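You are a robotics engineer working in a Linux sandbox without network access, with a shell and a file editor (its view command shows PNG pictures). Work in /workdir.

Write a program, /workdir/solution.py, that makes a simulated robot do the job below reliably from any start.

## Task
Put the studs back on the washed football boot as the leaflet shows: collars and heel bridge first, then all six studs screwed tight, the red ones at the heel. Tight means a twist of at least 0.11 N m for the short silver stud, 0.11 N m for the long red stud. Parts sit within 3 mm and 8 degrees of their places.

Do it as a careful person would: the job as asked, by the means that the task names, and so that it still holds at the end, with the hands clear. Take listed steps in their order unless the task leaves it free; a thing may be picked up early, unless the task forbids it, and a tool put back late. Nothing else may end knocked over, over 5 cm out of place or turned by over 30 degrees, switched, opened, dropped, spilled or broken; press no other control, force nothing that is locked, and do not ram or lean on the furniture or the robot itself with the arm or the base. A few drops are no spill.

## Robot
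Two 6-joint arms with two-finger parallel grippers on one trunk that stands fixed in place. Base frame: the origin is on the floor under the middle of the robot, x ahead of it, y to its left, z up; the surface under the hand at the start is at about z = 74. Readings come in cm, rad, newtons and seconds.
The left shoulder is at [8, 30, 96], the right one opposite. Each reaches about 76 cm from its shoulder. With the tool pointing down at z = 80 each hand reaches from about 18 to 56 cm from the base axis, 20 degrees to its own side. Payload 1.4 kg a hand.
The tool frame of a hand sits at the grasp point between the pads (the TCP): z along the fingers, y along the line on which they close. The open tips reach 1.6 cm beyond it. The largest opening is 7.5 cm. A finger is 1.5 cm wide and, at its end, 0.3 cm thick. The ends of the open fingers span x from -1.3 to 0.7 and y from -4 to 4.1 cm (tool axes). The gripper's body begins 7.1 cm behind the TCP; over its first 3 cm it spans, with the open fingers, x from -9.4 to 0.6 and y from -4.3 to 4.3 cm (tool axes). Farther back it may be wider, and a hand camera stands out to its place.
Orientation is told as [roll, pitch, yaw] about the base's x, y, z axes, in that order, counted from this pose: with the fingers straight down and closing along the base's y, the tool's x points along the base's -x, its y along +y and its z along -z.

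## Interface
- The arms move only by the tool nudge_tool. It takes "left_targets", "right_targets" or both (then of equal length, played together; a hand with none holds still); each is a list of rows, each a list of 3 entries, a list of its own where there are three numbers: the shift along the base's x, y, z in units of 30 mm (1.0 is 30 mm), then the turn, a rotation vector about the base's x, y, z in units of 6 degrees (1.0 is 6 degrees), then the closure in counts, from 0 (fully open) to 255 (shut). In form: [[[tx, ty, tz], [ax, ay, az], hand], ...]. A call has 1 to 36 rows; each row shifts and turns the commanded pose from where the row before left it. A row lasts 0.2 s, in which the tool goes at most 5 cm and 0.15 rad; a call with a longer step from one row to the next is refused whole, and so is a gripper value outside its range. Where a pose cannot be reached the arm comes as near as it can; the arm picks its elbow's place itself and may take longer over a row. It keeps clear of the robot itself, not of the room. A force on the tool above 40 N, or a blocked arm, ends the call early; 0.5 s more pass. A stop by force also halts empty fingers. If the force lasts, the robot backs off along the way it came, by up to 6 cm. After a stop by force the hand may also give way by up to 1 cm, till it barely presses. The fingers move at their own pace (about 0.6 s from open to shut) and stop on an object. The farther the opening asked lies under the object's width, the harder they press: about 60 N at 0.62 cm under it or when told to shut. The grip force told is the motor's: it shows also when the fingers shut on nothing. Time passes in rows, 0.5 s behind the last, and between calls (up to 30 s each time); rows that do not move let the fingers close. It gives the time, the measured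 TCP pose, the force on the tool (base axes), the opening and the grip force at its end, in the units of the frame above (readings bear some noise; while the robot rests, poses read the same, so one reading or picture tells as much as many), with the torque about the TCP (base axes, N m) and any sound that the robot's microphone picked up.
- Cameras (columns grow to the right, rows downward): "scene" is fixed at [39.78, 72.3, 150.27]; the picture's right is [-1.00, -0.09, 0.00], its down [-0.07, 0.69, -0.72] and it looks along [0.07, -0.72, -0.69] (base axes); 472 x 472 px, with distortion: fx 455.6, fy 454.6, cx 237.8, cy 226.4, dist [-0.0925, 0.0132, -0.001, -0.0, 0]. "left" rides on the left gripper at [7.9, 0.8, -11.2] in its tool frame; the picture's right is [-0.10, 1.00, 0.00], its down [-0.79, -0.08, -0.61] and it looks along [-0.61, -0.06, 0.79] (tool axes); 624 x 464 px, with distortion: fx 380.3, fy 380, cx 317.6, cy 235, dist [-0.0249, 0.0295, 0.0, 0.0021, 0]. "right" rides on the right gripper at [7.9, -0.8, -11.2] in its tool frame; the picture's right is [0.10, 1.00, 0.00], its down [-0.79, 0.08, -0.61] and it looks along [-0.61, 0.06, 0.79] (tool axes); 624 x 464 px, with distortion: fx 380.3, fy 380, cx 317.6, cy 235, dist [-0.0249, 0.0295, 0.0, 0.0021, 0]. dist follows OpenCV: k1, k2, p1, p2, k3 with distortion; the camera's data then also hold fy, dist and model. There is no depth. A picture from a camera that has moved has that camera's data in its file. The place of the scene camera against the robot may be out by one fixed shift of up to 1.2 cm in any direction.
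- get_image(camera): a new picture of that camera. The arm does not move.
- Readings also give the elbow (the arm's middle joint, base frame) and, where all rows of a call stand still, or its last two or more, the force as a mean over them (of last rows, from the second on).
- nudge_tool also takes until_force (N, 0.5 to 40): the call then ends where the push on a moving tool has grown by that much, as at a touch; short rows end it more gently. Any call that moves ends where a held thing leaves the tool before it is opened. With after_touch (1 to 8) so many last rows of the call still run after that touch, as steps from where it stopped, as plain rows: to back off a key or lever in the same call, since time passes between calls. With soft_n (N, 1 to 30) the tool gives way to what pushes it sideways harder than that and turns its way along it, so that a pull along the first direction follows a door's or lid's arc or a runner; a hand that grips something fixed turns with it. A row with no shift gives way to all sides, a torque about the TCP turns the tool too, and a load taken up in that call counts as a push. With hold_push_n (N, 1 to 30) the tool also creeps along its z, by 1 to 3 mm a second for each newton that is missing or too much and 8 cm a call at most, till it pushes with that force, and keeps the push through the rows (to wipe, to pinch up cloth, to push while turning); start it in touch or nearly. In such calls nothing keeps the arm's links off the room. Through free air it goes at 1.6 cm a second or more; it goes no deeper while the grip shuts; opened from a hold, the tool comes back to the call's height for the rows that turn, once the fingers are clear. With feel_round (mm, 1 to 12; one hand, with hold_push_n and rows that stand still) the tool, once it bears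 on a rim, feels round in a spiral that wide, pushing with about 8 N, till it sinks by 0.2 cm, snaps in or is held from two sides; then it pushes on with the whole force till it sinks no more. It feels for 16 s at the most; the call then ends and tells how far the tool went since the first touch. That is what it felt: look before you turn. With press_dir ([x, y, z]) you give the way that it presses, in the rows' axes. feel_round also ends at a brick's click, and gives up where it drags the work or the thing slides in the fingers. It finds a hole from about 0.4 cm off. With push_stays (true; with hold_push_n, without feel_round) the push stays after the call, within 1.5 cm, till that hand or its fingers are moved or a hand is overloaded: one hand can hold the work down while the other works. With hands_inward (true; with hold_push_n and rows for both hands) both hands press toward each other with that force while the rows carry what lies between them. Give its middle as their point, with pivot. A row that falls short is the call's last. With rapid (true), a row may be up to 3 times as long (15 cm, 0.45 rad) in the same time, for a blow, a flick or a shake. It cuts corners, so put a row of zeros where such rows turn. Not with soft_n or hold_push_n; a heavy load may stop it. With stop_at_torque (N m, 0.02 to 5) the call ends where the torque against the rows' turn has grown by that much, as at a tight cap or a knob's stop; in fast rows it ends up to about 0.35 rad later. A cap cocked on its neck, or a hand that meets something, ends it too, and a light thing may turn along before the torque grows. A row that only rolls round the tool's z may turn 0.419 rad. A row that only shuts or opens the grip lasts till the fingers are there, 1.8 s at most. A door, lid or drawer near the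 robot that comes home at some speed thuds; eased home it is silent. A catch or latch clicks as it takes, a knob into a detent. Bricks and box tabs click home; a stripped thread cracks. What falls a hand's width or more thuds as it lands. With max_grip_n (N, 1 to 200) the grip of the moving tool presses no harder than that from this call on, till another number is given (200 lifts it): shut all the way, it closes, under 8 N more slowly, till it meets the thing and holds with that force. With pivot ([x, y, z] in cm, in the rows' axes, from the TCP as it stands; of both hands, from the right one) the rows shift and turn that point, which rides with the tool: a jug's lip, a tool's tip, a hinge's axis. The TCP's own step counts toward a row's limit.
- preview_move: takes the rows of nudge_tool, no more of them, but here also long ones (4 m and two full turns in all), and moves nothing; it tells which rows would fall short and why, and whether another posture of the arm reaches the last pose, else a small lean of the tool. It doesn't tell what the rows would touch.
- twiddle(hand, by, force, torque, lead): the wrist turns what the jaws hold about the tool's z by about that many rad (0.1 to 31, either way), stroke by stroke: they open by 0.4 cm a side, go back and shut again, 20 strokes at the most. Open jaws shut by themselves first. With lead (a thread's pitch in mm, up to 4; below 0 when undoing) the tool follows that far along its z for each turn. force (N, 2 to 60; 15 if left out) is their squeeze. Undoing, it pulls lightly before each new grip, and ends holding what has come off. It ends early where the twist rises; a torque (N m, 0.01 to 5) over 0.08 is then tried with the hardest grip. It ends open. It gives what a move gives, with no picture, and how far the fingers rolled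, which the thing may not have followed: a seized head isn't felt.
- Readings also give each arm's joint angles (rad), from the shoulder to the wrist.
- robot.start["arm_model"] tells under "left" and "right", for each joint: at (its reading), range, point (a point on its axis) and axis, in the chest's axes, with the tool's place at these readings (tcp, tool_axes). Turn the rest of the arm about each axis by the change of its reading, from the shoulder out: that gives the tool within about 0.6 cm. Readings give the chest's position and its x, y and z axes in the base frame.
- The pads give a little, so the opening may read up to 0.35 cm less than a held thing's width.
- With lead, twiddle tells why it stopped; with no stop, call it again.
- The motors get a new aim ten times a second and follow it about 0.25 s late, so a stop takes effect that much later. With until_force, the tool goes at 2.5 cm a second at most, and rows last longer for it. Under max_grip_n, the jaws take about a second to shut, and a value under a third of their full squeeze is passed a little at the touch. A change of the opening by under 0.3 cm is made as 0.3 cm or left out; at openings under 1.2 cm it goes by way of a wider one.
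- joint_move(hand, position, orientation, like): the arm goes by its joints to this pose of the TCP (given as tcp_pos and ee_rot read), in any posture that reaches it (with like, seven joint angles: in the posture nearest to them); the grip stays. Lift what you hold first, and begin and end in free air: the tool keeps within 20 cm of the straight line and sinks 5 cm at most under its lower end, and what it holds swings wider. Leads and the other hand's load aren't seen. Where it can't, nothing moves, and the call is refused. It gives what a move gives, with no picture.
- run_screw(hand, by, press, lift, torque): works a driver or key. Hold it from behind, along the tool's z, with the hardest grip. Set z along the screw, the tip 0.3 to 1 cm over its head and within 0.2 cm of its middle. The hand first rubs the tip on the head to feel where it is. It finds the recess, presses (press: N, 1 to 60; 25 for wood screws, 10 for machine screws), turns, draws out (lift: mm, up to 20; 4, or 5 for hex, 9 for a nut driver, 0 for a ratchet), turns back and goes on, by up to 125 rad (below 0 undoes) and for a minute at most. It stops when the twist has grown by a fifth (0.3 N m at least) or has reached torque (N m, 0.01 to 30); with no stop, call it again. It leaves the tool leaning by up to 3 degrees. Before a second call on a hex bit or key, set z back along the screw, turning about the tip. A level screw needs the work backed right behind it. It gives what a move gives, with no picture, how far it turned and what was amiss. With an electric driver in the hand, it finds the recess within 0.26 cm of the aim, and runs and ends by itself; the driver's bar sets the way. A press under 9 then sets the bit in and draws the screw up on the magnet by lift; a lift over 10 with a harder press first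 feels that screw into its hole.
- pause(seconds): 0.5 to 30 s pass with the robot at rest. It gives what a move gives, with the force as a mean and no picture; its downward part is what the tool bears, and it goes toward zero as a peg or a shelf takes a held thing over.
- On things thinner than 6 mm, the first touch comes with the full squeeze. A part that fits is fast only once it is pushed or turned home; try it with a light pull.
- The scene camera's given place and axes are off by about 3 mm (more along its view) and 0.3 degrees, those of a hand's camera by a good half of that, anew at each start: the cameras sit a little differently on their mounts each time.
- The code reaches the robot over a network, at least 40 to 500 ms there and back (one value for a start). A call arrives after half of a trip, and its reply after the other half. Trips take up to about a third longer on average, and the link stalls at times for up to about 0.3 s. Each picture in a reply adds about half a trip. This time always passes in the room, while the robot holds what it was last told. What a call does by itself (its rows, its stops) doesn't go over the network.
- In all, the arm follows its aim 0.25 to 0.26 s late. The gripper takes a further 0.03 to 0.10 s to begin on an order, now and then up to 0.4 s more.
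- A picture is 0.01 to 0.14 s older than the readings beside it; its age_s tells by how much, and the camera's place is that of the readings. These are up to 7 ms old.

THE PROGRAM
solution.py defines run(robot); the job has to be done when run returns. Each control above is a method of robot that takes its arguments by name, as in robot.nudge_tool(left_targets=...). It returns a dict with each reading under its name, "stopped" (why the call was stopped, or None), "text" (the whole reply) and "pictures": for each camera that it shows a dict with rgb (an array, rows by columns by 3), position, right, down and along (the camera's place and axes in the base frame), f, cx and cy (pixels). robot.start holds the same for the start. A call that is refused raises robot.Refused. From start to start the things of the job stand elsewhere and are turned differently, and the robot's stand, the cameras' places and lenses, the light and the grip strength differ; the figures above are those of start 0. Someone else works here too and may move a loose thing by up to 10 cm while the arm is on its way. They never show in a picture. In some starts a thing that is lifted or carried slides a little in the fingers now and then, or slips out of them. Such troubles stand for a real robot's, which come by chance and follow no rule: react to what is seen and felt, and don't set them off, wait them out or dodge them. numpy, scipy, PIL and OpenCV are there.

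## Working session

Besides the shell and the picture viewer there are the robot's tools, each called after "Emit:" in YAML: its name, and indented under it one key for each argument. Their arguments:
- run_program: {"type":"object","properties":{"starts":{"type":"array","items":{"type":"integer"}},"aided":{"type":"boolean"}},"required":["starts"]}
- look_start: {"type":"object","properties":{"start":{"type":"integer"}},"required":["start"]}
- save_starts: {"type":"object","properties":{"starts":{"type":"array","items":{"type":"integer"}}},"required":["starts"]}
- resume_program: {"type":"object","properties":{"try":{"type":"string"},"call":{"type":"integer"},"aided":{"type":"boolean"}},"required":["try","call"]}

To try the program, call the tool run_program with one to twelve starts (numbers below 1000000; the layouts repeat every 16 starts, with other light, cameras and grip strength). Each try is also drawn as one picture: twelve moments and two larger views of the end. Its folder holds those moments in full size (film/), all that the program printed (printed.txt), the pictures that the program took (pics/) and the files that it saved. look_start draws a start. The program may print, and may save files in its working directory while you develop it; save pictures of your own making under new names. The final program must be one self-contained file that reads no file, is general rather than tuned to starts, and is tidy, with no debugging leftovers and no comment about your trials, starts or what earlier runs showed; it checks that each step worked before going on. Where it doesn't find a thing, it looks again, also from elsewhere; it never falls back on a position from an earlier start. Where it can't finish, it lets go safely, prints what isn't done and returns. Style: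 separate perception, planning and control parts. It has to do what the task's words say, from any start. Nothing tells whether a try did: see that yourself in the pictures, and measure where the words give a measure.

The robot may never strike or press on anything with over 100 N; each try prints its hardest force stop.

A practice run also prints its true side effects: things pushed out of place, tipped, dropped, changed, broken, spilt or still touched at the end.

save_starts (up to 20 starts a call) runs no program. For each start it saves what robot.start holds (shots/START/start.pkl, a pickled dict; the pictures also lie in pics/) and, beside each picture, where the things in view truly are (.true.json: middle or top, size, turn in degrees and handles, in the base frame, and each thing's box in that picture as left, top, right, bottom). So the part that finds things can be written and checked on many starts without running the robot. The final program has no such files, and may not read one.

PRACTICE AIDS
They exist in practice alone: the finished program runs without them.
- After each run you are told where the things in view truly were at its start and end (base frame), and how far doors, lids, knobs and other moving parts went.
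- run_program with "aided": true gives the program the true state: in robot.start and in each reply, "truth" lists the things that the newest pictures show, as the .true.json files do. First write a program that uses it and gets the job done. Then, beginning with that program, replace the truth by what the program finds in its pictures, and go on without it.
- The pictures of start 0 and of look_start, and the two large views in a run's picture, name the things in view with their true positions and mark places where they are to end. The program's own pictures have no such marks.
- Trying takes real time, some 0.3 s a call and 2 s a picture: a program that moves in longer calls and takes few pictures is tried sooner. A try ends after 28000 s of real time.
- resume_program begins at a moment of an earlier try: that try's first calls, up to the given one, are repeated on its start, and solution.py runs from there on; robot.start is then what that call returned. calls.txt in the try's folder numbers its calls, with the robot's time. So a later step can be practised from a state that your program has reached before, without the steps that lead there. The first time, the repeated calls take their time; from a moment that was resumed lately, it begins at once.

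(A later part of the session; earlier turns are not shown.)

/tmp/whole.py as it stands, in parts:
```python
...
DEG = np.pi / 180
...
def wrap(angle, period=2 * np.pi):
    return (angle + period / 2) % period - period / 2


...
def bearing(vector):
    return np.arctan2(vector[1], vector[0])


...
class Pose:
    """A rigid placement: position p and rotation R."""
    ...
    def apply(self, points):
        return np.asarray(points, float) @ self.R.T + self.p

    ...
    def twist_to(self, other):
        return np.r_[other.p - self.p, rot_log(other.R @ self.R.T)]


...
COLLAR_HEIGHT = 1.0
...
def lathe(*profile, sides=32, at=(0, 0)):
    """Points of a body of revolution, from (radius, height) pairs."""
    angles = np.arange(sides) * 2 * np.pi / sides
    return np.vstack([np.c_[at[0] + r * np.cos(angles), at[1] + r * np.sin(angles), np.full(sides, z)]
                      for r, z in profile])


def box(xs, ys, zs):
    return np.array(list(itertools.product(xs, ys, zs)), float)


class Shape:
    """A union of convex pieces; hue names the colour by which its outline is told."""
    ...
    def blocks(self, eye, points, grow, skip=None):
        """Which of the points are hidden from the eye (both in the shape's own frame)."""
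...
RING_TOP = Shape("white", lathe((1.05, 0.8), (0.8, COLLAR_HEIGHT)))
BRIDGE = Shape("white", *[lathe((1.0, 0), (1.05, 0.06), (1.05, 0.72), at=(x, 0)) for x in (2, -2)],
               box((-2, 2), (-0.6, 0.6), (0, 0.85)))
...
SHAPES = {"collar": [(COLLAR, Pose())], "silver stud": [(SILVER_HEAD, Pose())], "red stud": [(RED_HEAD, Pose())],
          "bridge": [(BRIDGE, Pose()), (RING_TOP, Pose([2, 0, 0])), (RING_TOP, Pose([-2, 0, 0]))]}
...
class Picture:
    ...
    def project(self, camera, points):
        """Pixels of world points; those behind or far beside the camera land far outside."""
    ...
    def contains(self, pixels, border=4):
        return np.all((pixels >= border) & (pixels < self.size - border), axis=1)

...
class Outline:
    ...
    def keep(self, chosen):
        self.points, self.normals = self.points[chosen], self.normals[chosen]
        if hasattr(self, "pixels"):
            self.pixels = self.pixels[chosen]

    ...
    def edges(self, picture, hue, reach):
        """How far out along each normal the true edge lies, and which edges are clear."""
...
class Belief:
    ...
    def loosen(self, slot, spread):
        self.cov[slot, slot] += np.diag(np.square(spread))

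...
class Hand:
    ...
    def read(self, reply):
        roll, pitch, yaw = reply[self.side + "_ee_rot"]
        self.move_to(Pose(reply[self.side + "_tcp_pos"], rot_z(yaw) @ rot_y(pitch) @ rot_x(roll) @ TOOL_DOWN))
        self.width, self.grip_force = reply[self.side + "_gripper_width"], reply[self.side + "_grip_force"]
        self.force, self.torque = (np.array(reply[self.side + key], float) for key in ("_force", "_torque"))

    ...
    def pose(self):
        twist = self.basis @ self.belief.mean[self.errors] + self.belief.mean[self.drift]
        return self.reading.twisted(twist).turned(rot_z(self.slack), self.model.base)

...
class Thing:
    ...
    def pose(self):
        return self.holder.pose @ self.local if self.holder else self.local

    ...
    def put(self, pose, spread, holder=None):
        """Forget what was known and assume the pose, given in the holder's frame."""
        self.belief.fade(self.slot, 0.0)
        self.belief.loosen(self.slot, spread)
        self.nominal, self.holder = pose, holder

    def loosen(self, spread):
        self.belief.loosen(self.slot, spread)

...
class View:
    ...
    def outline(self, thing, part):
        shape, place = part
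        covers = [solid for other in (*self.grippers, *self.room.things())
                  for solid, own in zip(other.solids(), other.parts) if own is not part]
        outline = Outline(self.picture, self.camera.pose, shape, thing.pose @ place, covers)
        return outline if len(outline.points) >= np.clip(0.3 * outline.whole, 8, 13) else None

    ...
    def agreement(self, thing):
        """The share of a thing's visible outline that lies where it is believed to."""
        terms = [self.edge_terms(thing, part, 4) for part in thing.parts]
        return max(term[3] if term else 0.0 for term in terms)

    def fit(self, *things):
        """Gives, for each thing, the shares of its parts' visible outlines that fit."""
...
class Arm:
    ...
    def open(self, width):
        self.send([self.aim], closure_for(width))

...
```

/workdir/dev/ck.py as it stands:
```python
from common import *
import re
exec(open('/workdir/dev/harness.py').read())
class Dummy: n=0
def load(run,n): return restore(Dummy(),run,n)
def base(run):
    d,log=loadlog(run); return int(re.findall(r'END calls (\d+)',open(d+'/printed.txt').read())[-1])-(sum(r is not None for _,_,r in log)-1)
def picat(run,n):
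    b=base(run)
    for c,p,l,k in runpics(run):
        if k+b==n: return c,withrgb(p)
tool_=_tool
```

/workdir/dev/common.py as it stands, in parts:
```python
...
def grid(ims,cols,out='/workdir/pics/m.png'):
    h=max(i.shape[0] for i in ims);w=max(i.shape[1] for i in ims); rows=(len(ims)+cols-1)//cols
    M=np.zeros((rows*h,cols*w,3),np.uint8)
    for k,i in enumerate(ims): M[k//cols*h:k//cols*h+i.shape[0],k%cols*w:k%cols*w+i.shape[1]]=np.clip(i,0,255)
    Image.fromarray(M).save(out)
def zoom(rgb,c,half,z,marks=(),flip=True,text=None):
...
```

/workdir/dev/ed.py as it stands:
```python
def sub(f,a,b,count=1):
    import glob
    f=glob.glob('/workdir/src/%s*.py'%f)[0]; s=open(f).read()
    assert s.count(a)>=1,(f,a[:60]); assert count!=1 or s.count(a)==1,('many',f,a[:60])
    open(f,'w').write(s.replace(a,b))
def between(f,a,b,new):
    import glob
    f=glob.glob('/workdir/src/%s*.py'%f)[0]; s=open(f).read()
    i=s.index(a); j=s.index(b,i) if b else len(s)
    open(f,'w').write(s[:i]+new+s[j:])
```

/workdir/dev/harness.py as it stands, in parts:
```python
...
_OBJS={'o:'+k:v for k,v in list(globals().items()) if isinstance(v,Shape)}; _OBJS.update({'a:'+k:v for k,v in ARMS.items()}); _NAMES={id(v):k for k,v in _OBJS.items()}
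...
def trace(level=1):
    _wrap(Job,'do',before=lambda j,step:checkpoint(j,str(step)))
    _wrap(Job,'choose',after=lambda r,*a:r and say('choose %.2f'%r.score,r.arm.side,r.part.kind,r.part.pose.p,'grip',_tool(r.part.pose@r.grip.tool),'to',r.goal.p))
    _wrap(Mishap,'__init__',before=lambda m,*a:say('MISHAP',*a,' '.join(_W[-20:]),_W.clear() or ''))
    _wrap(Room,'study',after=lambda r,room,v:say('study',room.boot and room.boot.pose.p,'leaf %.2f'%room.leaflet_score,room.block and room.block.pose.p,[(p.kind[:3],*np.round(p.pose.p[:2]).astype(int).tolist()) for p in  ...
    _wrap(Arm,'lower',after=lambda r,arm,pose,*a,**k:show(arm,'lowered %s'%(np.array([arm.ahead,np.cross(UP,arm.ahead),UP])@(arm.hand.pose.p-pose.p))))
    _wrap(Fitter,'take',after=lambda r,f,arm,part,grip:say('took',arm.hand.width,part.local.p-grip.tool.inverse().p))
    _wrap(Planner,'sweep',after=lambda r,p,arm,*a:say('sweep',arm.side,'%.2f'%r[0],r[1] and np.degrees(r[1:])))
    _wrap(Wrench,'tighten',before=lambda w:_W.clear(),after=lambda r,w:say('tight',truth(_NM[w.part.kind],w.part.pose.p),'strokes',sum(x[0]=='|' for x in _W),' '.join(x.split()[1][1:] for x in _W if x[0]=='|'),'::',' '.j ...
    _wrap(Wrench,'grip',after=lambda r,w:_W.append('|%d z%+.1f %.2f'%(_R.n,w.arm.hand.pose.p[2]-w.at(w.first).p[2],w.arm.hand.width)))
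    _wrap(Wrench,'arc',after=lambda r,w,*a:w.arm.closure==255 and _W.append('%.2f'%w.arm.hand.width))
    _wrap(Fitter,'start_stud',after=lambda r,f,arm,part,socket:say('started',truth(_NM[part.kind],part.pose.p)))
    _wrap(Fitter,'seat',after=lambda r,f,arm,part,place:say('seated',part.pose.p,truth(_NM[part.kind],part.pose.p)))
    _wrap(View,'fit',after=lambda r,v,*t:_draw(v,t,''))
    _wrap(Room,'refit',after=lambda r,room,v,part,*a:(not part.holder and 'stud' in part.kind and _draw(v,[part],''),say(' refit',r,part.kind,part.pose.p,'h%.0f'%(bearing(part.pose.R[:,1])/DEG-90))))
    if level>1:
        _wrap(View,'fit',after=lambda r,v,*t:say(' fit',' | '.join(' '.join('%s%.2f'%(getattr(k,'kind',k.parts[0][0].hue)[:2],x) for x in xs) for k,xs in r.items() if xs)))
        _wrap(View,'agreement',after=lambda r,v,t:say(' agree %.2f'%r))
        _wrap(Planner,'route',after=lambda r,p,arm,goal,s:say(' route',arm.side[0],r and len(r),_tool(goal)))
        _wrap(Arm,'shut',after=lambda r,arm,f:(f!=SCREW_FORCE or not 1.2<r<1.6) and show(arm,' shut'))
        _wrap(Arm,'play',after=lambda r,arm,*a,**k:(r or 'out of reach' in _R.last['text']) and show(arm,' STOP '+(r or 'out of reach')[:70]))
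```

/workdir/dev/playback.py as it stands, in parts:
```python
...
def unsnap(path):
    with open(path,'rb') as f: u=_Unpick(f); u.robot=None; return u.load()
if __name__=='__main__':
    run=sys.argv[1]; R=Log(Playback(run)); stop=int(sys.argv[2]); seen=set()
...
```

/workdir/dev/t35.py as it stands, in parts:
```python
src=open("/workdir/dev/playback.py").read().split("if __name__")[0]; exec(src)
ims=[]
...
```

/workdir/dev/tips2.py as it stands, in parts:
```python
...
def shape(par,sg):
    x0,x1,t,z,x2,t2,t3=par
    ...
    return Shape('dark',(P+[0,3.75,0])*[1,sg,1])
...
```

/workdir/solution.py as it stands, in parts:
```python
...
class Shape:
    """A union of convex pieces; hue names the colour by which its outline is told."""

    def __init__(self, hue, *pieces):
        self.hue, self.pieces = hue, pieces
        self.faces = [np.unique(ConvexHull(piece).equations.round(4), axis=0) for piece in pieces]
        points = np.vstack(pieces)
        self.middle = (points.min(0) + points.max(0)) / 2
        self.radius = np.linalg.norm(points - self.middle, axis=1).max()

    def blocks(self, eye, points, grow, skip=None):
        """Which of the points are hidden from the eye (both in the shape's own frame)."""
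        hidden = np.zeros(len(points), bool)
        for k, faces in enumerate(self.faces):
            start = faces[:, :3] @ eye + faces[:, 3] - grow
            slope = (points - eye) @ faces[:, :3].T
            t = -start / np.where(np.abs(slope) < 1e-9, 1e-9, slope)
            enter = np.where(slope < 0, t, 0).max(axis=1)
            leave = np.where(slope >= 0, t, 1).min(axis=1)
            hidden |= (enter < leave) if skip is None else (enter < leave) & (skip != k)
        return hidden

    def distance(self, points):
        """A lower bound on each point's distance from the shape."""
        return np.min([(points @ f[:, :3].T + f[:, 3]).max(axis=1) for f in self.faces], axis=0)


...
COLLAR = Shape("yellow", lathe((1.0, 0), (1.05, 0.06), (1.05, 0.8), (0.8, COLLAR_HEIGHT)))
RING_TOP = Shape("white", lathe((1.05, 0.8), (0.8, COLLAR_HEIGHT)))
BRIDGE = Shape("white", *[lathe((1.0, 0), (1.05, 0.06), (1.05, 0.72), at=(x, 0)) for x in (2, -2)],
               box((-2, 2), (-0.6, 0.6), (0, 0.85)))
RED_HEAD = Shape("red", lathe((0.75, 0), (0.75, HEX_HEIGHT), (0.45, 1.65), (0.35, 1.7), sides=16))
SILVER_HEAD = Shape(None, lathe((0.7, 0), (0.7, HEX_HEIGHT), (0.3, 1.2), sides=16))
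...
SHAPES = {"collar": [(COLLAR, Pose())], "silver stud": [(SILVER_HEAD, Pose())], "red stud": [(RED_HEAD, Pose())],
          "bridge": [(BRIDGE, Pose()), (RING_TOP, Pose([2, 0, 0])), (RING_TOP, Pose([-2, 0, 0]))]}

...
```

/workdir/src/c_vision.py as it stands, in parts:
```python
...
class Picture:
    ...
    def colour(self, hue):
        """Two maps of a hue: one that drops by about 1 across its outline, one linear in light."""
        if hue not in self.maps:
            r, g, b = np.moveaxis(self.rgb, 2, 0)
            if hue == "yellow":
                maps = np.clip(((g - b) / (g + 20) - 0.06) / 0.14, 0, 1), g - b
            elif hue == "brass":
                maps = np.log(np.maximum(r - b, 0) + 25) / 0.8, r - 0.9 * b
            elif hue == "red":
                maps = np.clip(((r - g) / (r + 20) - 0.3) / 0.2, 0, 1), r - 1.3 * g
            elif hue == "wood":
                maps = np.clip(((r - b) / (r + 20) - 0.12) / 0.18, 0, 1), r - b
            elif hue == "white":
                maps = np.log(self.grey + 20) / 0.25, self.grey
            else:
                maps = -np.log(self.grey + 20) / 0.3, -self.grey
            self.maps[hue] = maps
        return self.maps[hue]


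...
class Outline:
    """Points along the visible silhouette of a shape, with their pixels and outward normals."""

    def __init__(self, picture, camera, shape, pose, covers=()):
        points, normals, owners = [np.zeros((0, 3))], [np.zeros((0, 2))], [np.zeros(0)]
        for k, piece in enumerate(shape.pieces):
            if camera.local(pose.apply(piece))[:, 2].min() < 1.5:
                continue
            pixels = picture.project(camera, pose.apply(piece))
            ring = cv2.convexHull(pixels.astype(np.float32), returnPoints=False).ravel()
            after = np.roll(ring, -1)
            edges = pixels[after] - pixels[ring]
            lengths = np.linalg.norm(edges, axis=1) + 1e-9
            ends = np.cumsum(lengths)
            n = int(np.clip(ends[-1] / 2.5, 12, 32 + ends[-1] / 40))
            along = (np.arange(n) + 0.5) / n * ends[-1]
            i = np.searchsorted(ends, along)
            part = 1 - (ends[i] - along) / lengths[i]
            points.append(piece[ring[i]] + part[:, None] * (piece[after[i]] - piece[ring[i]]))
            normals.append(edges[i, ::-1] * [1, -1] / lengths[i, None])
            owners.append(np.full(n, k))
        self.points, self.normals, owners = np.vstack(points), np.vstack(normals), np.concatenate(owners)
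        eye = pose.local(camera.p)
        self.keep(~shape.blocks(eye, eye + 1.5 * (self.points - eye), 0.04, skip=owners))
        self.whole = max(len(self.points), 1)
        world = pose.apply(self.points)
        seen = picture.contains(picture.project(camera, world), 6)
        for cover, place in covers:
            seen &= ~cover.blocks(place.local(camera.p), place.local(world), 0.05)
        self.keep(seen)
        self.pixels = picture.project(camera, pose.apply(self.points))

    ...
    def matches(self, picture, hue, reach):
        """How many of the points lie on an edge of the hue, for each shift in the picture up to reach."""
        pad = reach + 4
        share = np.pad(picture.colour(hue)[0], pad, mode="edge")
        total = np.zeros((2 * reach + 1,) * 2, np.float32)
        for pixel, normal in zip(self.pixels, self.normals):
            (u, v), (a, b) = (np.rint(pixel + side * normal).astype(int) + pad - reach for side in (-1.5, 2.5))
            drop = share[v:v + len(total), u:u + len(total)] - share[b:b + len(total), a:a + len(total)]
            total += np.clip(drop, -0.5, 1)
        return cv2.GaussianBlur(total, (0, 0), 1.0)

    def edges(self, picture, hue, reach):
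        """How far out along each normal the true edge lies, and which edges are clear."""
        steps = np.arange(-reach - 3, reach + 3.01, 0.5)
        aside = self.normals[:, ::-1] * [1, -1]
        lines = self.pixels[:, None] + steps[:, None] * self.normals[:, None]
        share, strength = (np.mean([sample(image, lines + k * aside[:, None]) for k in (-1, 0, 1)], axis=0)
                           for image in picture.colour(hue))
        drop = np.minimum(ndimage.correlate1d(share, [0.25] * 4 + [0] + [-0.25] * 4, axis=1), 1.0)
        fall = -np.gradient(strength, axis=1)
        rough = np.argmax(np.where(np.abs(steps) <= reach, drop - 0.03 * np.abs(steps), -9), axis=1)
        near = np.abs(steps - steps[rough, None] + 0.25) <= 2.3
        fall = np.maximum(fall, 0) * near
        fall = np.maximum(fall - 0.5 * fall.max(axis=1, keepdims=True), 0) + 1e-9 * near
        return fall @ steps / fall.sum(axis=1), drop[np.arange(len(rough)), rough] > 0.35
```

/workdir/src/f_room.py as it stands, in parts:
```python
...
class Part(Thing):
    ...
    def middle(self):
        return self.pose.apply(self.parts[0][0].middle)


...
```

View /workdir/pics/m.png

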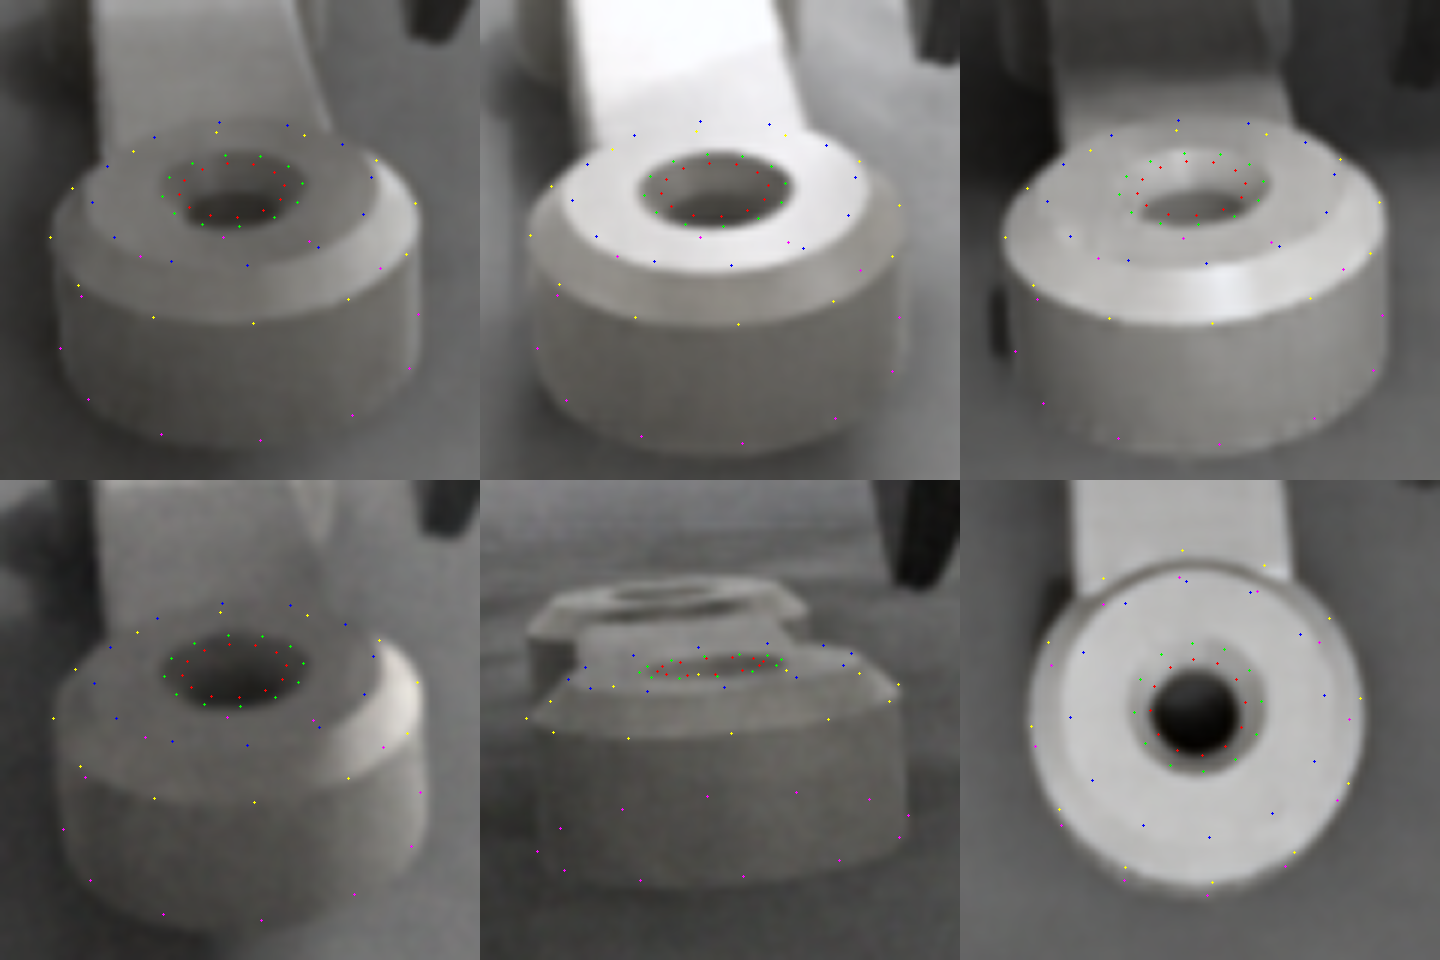

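```bash
cp -r /workdir/src /tmp/src_ctx6; cd /workdir/dev; cat > /tmp/e.py <<'E'
from ed import *
sub('b','''    """A union of convex pieces; hue names the colour by which its outline is told."""

    def __init__(self, hue, *pieces):
        self.hue, self.pieces = hue, pieces
''','''    """A union of convex pieces, with marks on its surface; hue names the colour by which it is told."""

    def __init__(self, hue, *pieces, marks=()):
        self.hue, self.pieces, self.marks = hue, pieces, marks
''')
between('b','RING_TOP = ','RED_HEAD =','''RING = Shape("white", lathe((1.0, 0), (1.05, 0.06), (1.05, 0.8), (0.85, COLLAR_HEIGHT)),
             marks=[lathe(circle) for circle in ((1.05, 0.8), (0.85, COLLAR_HEIGHT), (0.43, COLLAR_HEIGHT))])
BAR = Shape(None, box((-1, 1), (-0.6, 0.6), (0, 0.85)))
''')
sub('b','''[(BRIDGE, Pose()), (RING_TOP, Pose([2, 0, 0])), (RING_TOP, Pose([-2, 0, 0]))]}''','''[(RING, Pose([2, 0, 0])), (RING, Pose([-2, 0, 0])), (BAR, Pose())]}''')
sub('c','''"""Points along the visible silhouette of a shape, with their pixels and outward normals."""''','''"""Points along the visible silhouette and marks of a shape, with their pixels and outward normals."""''')
sub('c','''        for k, piece in enumerate(shape.pieces):
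            if camera''','''        for k, piece in enumerate((*shape.pieces, *shape.marks)):
            if camera''')
sub('c','''        self.keep(~shape.blocks(eye, eye + 1.5 * (self.points - eye), 0.04, skip=owners))
''','''        self.keep(~np.where(owners < len(shape.pieces), shape.blocks(eye, eye + 1.5 * (self.points - eye), 0.04, owners),
                            shape.blocks(eye, self.points, -0.03)))
''')
sub('c','''            total += np.clip(drop, -0.5, 1)
''','''            total += np.clip(np.abs(drop) if hue == "white" else drop, -0.5, 1)
''')
between('c','        drop = np.minimum(ndimage.correlate1d','        near = np.abs(steps','''        drop = ndimage.correlate1d(share, [0.25] * 4 + [0] + [-0.25] * 4, axis=1)
        sense = np.sign(drop) if hue == "white" else np.ones_like(drop)      # white may be lighter or darker
        drop = np.minimum(drop * sense, 1.0)
        rough = np.argmax(np.where(np.abs(steps) <= reach, drop - 0.03 * np.abs(steps), -9), axis=1)
        fall = -np.gradient(strength, axis=1) * np.take_along_axis(sense, rough[:, None], axis=1)
''')
sub('c','np.log(self.grey + 20) / 0.25','np.log(self.grey + 20) / 0.2')
sub('f','''        return self.pose.apply(self.parts[0][0].middle)''','''        return self.pose.apply(self.parts[-1][0].middle)''')
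E
python /tmp/e.py
cat > t36.py <<'E'
src=open("/workdir/dev/playback.py").read().split("if __name__")[0]; exec(src)
_OBJS['o:BRIDGE']=RING;_OBJS['o:RING_TOP']=RING
def get(f):
    v,things,b,tr=unsnap(f)
    for p in v.room.parts:
        if p.kind=='bridge': p.parts=[(s,q) for s,q in SHAPES['bridge']]
    return v,things,b,tr
if __name__=='__main__':
  ims=[];first=None
  for f in sorted(glob.glob('/tmp/snap/*.pkl')):
    v,things,b,tr=get(f); name=f[14:-4]; held=isinstance(b.holder,Hand)
    if (sys.argv[1]=='held')!=held: first=None; continue
    if held:
        first=first or b.local; b.put(first,[0.05,0.02,0.05,0.01,0.02,0.01],b.holder); a=v.agreement(b); b.loosen([0.3,0.02,0.3,0.02,0.1,0.02]); things=[b]
    else: a=0
    p0=b.local; sh=v.fit(*things)[b]; tw=p0.twist_to(b.local); P=v.picture; cam=v.camera.pose
    print(name,'boot' if b.holder and not held else '','agree %.2f'%a,np.array(sh),tw[:3],np.round(tw[3:]/DEG,0), '' if held or not tr else 'yawerr %.1f'%(wrap(bearing(b.pose.R[:,0])-(tr[0]['yaw']-90)*DEG,np.pi)/DEG))
    c=P.project(cam,b.middle)[0]; marks=[(o.pixels,(0,255,255)) for part in b.parts[:2] for o in [v.outline(b,part)] if o]
    if P.contains(c[None]): ims.append(zoom(P.rgb,c,60,1.5,marks,text=name))
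  grid(ims,10)
E
python t36.py held
```

```text
Traceback (most recent call last):
  File "/tmp/e.py", line 1, in <module>
    from ed import *
ModuleNotFoundError: No module named 'ed'
Traceback (most recent call last):
  File "/workdir/dev/t36.py", line 2, in <module>
    _OBJS['o:BRIDGE']=RING;_OBJS['o:RING_TOP']=RING
                      ^^^^
NameError: name 'RING' is not defined
```

```bash
cd /workdir/dev; PYTHONPATH=. python /tmp/e.py; python t36.py held
```

```text
102_0240  agree 0.21 [0.6  0.71] [ 0.32  0.05 -0.21] [-0.  3. -1.] 
102_0242  agree 0.24 [0.61 0.74] [ 0.26  0.03 -0.24] [-0.  1. -0.] 
102_0249  agree 0.24 [0.89 0.74] [ 0.28  0.02 -0.31] [ 0.  1. -0.] 
102_0258  agree 0.60 [0.89 0.73] [ 0.3   0.02 -0.35] [ 0.  0. -0.] 
102_0267  agree 0.83 [0.98 0.73] [ 0.28  0.02 -0.33] [ 0. -1. -0.] 
102_0276  agree 0.29 [0.78 0.74] [ 0.18  0.01 -0.35] [  0. -11.  -0.] 
104_0226  agree 0.73 [] [0. 0. 0.] [0. 0. 0.] 
104_0229  agree 0.61 [0.54 0.37] [-0.2   0.09  0.55] [-0.  6. -6.] 
104_0250  agree 0.19 [0.79 0.69] [ 0.11 -0.   -0.33] [ 0.  1. -0.] 
104_0252  agree 0.18 [0.85 0.77] [ 0.13  0.01 -0.36] [ 0.  1. -0.] 
110_0158  agree 0.45 [0.66 0.73] [ 0.05 -0.04 -0.08] [-8.  0. -9.] 
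110_0160  agree 0.45 [0.53 0.42] [ 0.02 -0.05 -0.34] [-7. -3. -5.] 
110_0192  agree 0.33 [0.77 0.6 ] [-0.01 -0.01 -0.15] [ 1.  0. -0.] 
110_0194  agree 0.33 [0.76 0.6 ] [ 0.02 -0.01 -0.17] [1. 1. 0.] 
110_0219  agree 0.19 [0.87 0.8 ] [ 0.24  0.01 -0.17] [0. 1. 0.] 
110_0221  agree 0.21 [0.87 0.79] [ 0.26  0.01 -0.17] [0. 1. 0.] 
110_0229  agree 0.23 [0.87 0.76] [ 0.25  0.01 -0.17] [ 0.  1. -0.] 
110_0242  agree 0.19 [0.91 0.77] [ 0.23  0.01 -0.15] [ 0.  1. -0.] 
110_0251  agree 0.23 [0.94 0.73] [ 0.25  0.01 -0.17] [ 0.  1. -0.] 
110_0263  agree 0.19 [0.96 0.75] [ 0.25  0.02 -0.18] [ 0.  1. -0.] 
110_0272  agree 0.19 [0.89 0.72] [ 0.25  0.02 -0.18] [ 0.  1. -0.] 
110_0284  agree 0.17 [0.89 0.74] [ 0.24  0.02 -0.16] [ 0.  0. -0.] 
110_0293  agree 0.28 [0.85 0.82] [ 0.25  0.01 -0.18] [1. 0. 0.] 
110_0299  agree 0.27 [0.81 0.86] [ 0.22  0.01 -0.14] [0. 0. 0.] 
110_0301  agree 0.24 [0.86 0.81] [ 0.22  0.01 -0.13] [0. 0. 0.] 
110_0325  agree 0.81 [0.87 0.77] [ 0.11  0.01 -0.14] [-0.  1. -0.] 
110_0327  agree 0.85 [0.91 0.71] [ 0.09  0.01 -0.11] [0. 1. 0.] 
97_0197  agree 0.40 [0.42 0.66] [ 0.4   0.01 -0.36] [-1.  3.  2.] 
97_0200  agree 0.39 [0.61] [ 0.48  0.   -0.52] [-1.  3.  2.] 
97_0208  agree 0.38 [0.47 0.6 ] [ 0.28 -0.   -0.17] [-1.  2.  2.] 
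97_0224  agree 0.36 [0.37] [ 1.3  -0.07 -1.  ] [ 3. -8.  4.] 
98_0173  agree 0.71 [0.35] [-0.12 -0.01 -0.62] [  1. -10.  -1.] 
98_0175  agree 0.86 [0.93 0.74] [-0.03  0.    0.08] [0. 1. 0.] 
98_0200  agree 0.40 [0.98 0.64] [ 0.11  0.02 -0.38] [-0.  1.  0.] 
98_0202  agree 0.23 [0.71 0.74] [ 0.14  0.02 -0.43] [-0.  1.  0.] 
98_0211  agree 0.31 [0.77 0.88] [ 0.1   0.01 -0.36] [ 0.  1. -0.] 
98_0222  agree 0.19 [0.73 0.88] [ 0.13  0.01 -0.4 ] [0. 1. 0.] 
98_0232  agree 0.40 [1.  0.9] [ 0.12  0.01 -0.39] [0. 1. 0.] 
98_0244  agree 0.19 [0.73 0.89] [ 0.14  0.01 -0.42] [0. 1. 0.] 
98_0255  agree 0.17 [0.91 0.88] [ 0.15  0.01 -0.45] [0. 1. 0.] 
98_0266  agree 0.25 [0.85 0.87] [ 0.11  0.01 -0.37] [ 0.  2. -0.] 
98_0275  agree 0.27 [0.94 0.89] [ 0.13  0.01 -0.42] [0. 1. 0.] 
98_0282  agree 0.15 [0.88 0.62] [ 0.12  0.01 -0.4 ] [0. 2. 0.] 
98_0285  agree 0.17 [0.9 0.8] [ 0.17  0.01 -0.47] [0. 2. 0.] 
98_0310  agree 0.58 [1.   0.63] [ 0.23  0.02 -0.46] [0. 1. 0.] 
98_0312  agree 0.48 [0.89 0.73] [ 0.23  0.02 -0.47] [0. 1. 0.] 
```

View /workdir/pics/m.png

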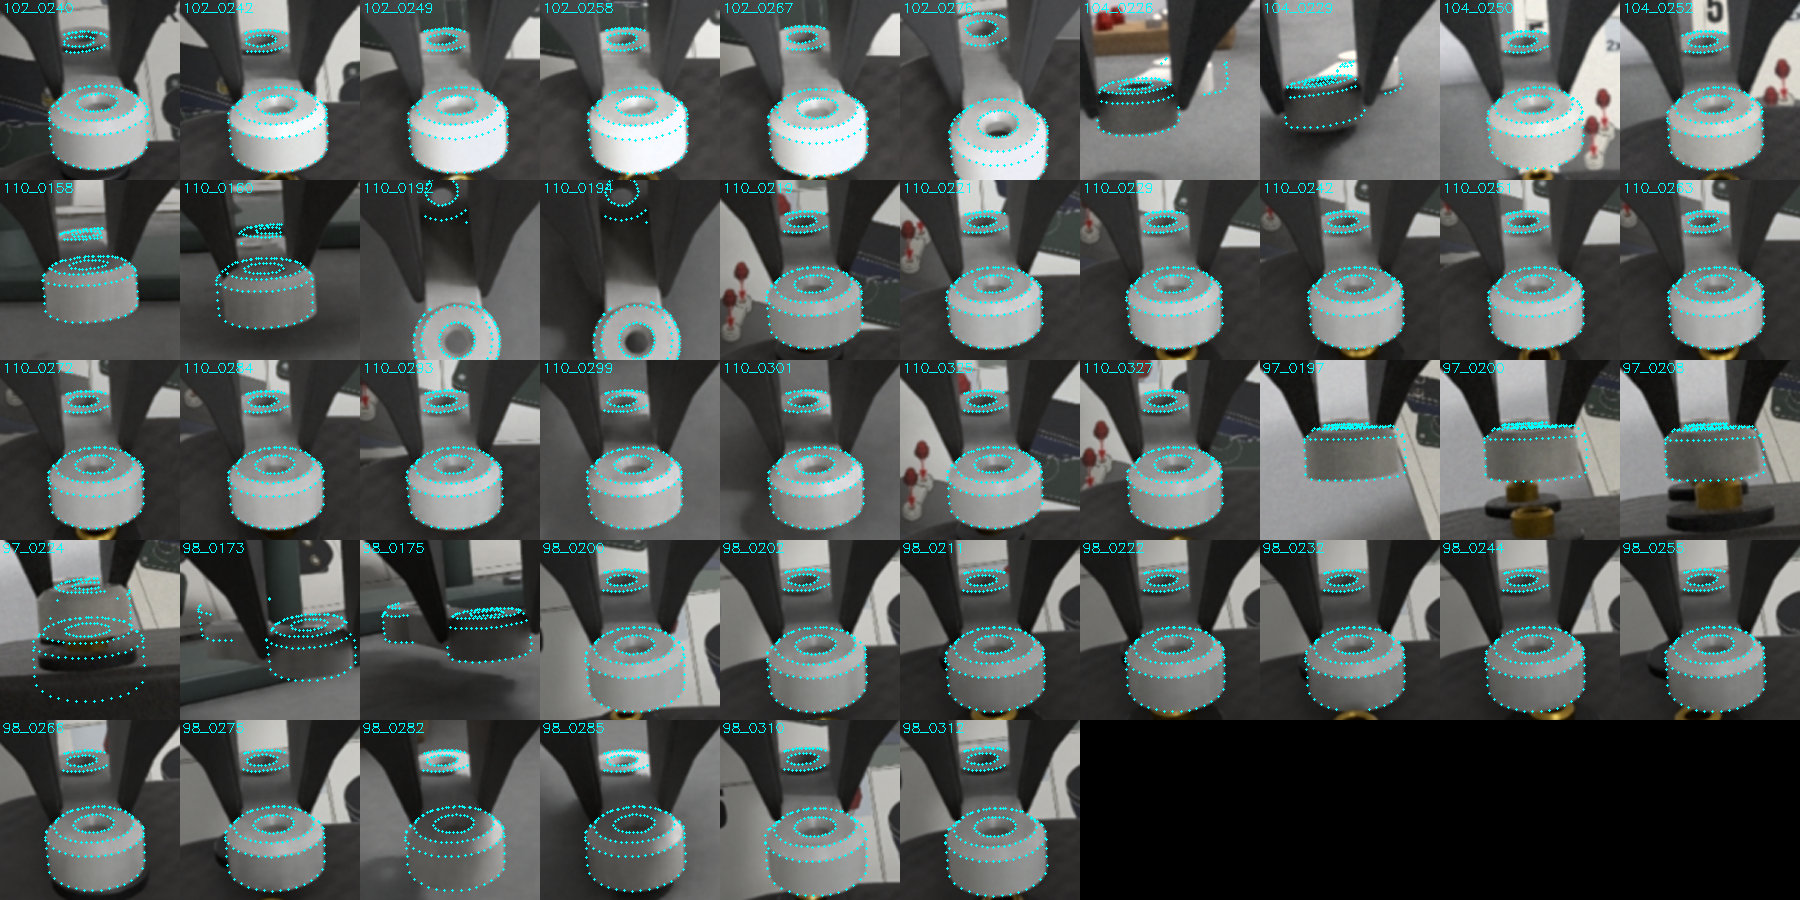

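```bash
cd /workdir/dev; python t36.py table; cat > t37.py <<'E'
exec(open('t36.py').read().split("if __name__")[0])
res={}
for f in sorted(glob.glob('/tmp/snap/*.pkl')):
    v,things,b,tr=get(f); held=isinstance(b.holder,Hand)
    if held: continue
    sh=v.fit(*things)[b]
    if len(sh)<2: continue
    for part in b.parts[:2]:
        o=v.outline(b,part)
        if not o: continue
        miss,clear=o.edges(v.picture,'white',2); d=np.linalg.norm((b.pose@part[1]).p-v.camera.pose.p)
        r=np.round(np.hypot(*o.points[:,:2].T),1); z=np.round(o.points[:,2],1); side=np.abs(o.normals[:,0])>0.8
        for m,c,rr,zz,s,n in zip(miss,clear,r,z,side,o.normals):
            key=('near' if d<18 else 'far','hole' if rr<.5 else 'top' if rr<.93 else 'cham' if zz>=.8 else 'wall' if zz>.1 else 'foot','side' if s else 'toward' if n[1]<0 else 'away')
            if c and abs(m)<1.8: res.setdefault(key,[]).append(m*d/380)
for k in sorted(res): print(k,len(res[k]),'%.3f %.3f'%(np.mean(res[k]),np.std(res[k])))
E
python t37.py
```

```text
102_0183  agree 0.00 [] [0. 0. 0.] [0. 0. 0.] yawerr -21.9
102_0193  agree 0.00 [] [0. 0. 0.] [0. 0. 0.] yawerr -21.5
102_0223  agree 0.00 [0.7  0.71] [-0.08 -0.02  0.  ] [0. 0. 0.] yawerr 0.1
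102_0226  agree 0.00 [0.94 0.79] [-0.05  0.01  0.  ] [ 0.  0. -0.] yawerr 0.1
102_0233  agree 0.00 [0.85 0.75] [-0.    0.08  0.  ] [ 0.  0. -0.] yawerr 0.1
104_0198  agree 0.00 [0.79 0.67] [-0.07 -0.04  0.  ] [ 0.  0. -1.] yawerr -0.5
104_0200  agree 0.00 [0.78 0.68] [-0.04  0.04  0.  ] [0. 0. 0.] yawerr -0.1
104_0203  agree 0.00 [0.77 0.6 ] [-0.07  0.05  0.  ] [0. 0. 0.] yawerr -0.1
104_0213  agree 0.00 [0.81 0.64] [-0.2  -0.08  0.  ] [ 0.  0. -2.] yawerr -0.6
104_0215  agree 0.00 [0.82 0.68] [-0.14 -0.13  0.  ] [0. 0. 0.] yawerr -0.4
104_0218  agree 0.00 [0.69 0.66] [-0.04  0.05  0.  ] [0. 0. 0.] yawerr -0.4
104_0238  agree 0.00 [0.82 0.64] [-0.18  0.33  0.  ] [ 0.  0. -1.] yawerr -1.2
104_0240  agree 0.00 [0.82 0.76] [-0.04  0.05  0.  ] [0. 0. 0.] yawerr -0.9
104_0243  agree 0.00 [0.87 0.74] [0.04 0.   0.  ] [0. 0. 0.] yawerr -0.8
104_0265 boot agree 0.00 [0.83 0.74] [-0.17  0.25  0.21] [ 1.  1. -1.] yawerr -1.5
104_0267 boot agree 0.00 [0.71] [-0.02 -0.02  0.  ] [0. 0. 0.] yawerr -0.2
110_0146  agree 0.00 [0.79 0.73] [-0.07  0.04  0.  ] [0. 0. 0.] yawerr -0.6
110_0148  agree 0.00 [0.81 0.66] [-0.01  0.09  0.  ] [0. 0. 1.] yawerr -0.0
110_0151  agree 0.00 [0.76 0.62] [-0.04  0.04  0.  ] [0. 0. 0.] yawerr -0.0
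110_0172  agree 0.00 [0.77 0.71] [-0.31  0.23  0.  ] [ 0.  0. -0.] yawerr 0.2
110_0175  agree 0.00 [] [0. 0. 0.] [0. 0. 0.] yawerr -1.0
110_0181  agree 0.00 [0.67 0.6 ] [-0.07  0.17  0.  ] [0. 0. 0.] yawerr -0.5
110_0183  agree 0.00 [0.76 0.55] [-0.13  0.05  0.  ] [0. 0. 0.] yawerr -0.3
110_0186  agree 0.00 [0.67 0.71] [ 0.08 -0.02  0.  ] [ 0.  0. -0.] yawerr -0.4
110_0207  agree 0.00 [0.81 0.73] [-0.29  0.24  0.  ] [ 0.  0. -0.] yawerr 0.1
110_0209  agree 0.00 [0.93 0.71] [-0.    0.14  0.  ] [0. 0. 0.] yawerr 0.2
110_0212  agree 0.00 [0.9  0.82] [0.02 0.04 0.  ] [ 0.  0. -0.] yawerr 0.3
110_0313  agree 0.00 [0.78 0.59] [-0.2   0.17  0.  ] [ 0.  0. -1.] yawerr 0.8
110_0316  agree 0.00 [0.88 0.66] [-0.17  0.02  0.  ] [ 0.  0. -0.] yawerr 1.0
110_0319  agree 0.00 [0.9  0.85] [-0.04  0.02  0.  ] [ 0.  0. -0.] yawerr 0.9
110_0339 boot agree 0.00 [0.8  0.79] [-0.22  0.33  0.28] [ 1.  1. -1.] yawerr -0.5
110_0341 boot agree 0.00 [0.79 0.6 ] [0.   0.   0.01] [0. 0. 0.] yawerr 0.4
97_0171  agree 0.00 [0.79 0.69] [-0.29 -0.04  0.  ] [ 0.  0. -0.] yawerr 0.3
97_0173  agree 0.00 [] [0. 0. 0.] [0. 0. 0.] yawerr 2.4
97_0178  agree 0.00 [0.75 0.72] [-0.37 -0.04  0.  ] [0. 0. 0.] yawerr 0.8
97_0180  agree 0.00 [0.76 0.72] [ 0.14 -0.03  0.  ] [ 0.  0. -0.] yawerr 0.7
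97_0187  agree 0.00 [0.75 0.72] [ 0.16 -0.01  0.  ] [ 0.  0. -0.] yawerr 0.6
97_0230 boot agree 0.00 [0.8 0.7] [-0.29  0.31  0.28] [ 1.  1. -2.] yawerr -0.8
97_0232 boot agree 0.00 [0.8] [-0.01 -0.02  0.  ] [0. 0. 0.] yawerr 1.1
98_0161  agree 0.00 [0.79 0.57] [-0.   -0.06  0.  ] [ 0.  0. -0.] yawerr 0.9
98_0164  agree 0.00 [0.93 0.72] [ 0.05 -0.02  0.  ] [0. 0. 0.] yawerr 1.1
98_0167  agree 0.00 [0.79 0.57] [-0.   -0.03  0.  ] [ 0.  0. -0.] yawerr 1.2
98_0187  agree 0.00 [0.8 0.7] [-0.09  0.19  0.  ] [ 0.  0. -0.] yawerr 0.0
98_0189  agree 0.00 [0.87 0.64] [-0.14  0.14  0.  ] [0. 0. 0.] yawerr 0.2
98_0192  agree 0.00 [0.89 0.88] [-0.05 -0.05  0.  ] [ 0.  0. -0.] yawerr 0.3
98_0297  agree 0.00 [0.8  0.68] [-0.07  0.26  0.  ] [ 0.  0. -0.] yawerr 0.9
98_0299  agree 0.00 [0.8  0.68] [-0.1   0.06  0.  ] [0. 0. 0.] yawerr 0.9
98_0302  agree 0.00 [0.75 0.72] [-0.02  0.05  0.  ] [ 0.  0. -0.] yawerr 1.0
98_0326 boot agree 0.00 [0.85 0.88] [-0.21  0.37  0.22] [ 1.  1. -0.] yawerr -0.8
98_0328 boot agree 0.00 [0.77] [-0.02  0.03  0.  ] [0. 0. 0.] yawerr -0.5Traceback (most recent call last):
  File "/workdir/dev/t37.py", line 1, in <module>
    exec(open('t36.py').read().split("if __name__")[0])
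    ~~~~^^^^^^^^^^^^^^^^^^^^^^^^^^^^^^^^^^^^^^^^^^^^^^^
  File "<string>", line 1
    src=open("/workdir/dev/playback.py").read().split("
                                                      ^
SyntaxError: unterminated string literal (detected at line 1)
```

View /workdir/pics/m.png

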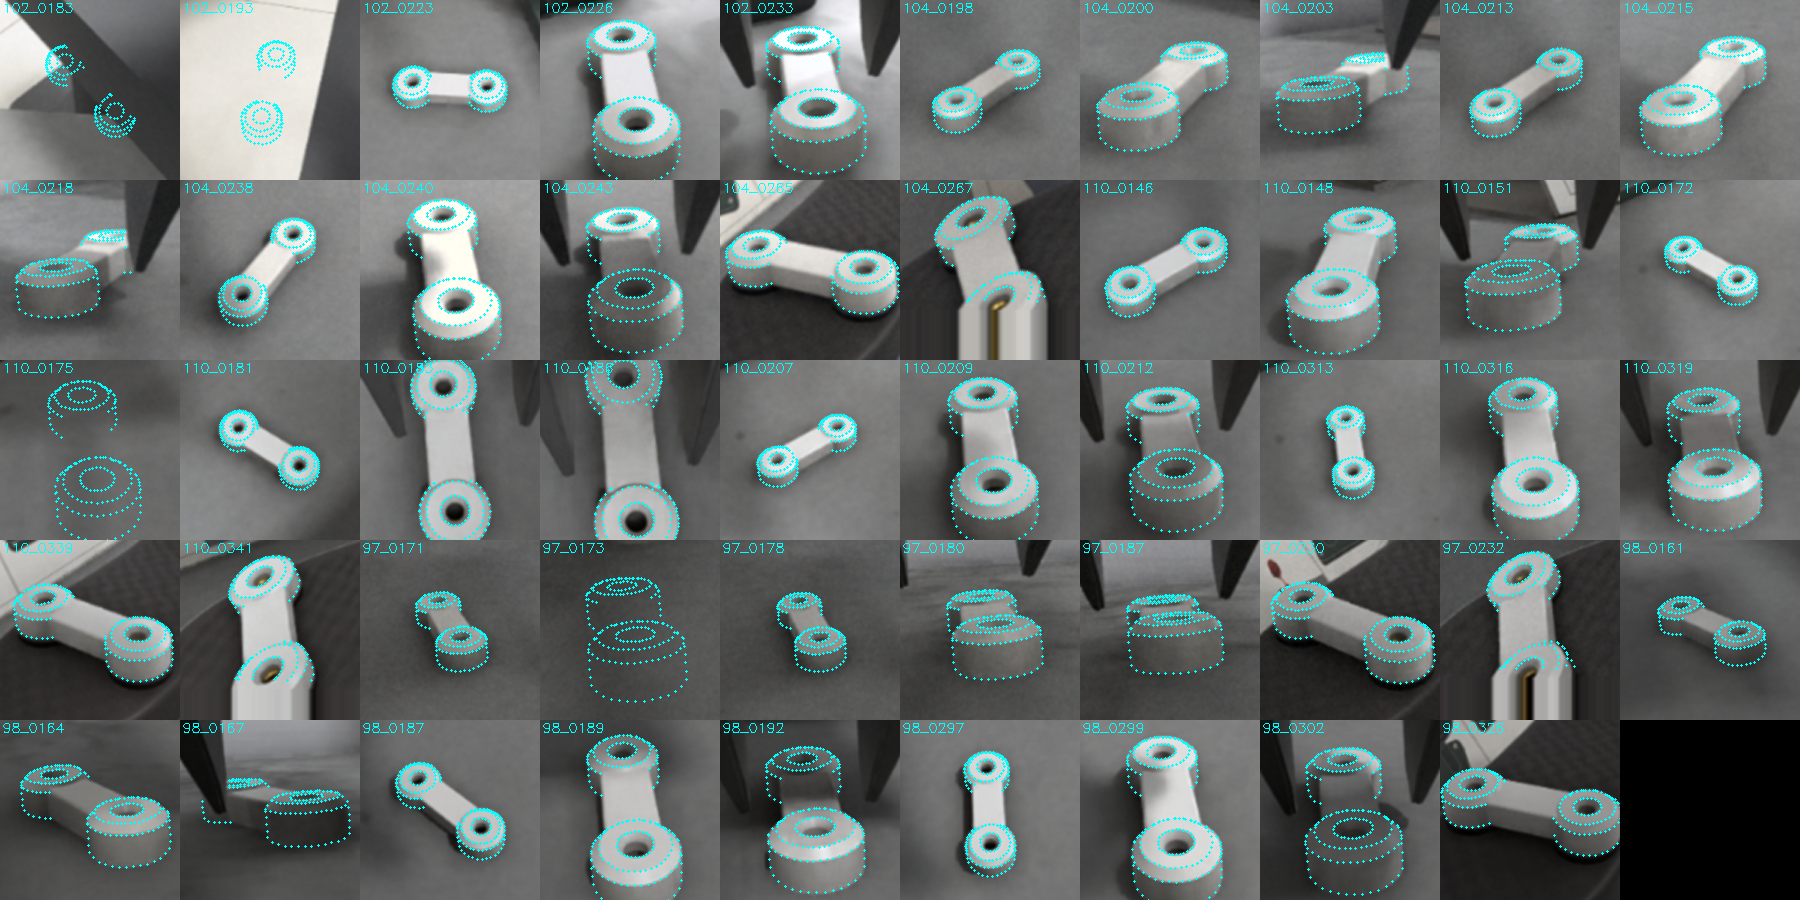

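```bash
cd /workdir/dev; sed -i '1s/.*/__name__="x"; exec(open("t36.py").read()); __name__="__main__"/' t37.py; sed -i 's/^src=open.*/exec(open("\/workdir\/dev\/pb.py").read())/' t36.py; sed '/^if __name__/,$d' playback.py > pb.py; python t37.py
```

```text
('far', 'cham', 'away') 510 -0.003 0.024
('far', 'cham', 'side') 475 -0.002 0.028
('far', 'cham', 'toward') 409 0.002 0.024
('far', 'foot', 'side') 121 -0.017 0.040
('far', 'foot', 'toward') 272 0.013 0.037
('far', 'hole', 'away') 222 -0.022 0.038
('far', 'hole', 'side') 122 -0.048 0.039
('far', 'hole', 'toward') 281 -0.020 0.029
('far', 'top', 'away') 737 0.008 0.030
('far', 'top', 'side') 164 0.039 0.046
('far', 'top', 'toward') 223 0.000 0.017
('far', 'wall', 'side') 162 -0.022 0.037
('near', 'cham', 'away') 210 0.001 0.020
('near', 'cham', 'side') 257 -0.000 0.011
('near', 'cham', 'toward') 389 -0.005 0.012
('near', 'foot', 'side') 93 0.001 0.019
('near', 'foot', 'toward') 222 0.008 0.023
('near', 'hole', 'away') 258 0.001 0.018
('near', 'hole', 'side') 90 -0.010 0.013
('near', 'hole', 'toward') 278 -0.009 0.016
('near', 'top', 'away') 509 0.002 0.015
('near', 'top', 'side') 110 0.008 0.024
('near', 'top', 'toward') 261 -0.003 0.012
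('near', 'wall', 'side') 172 -0.011 0.018
```

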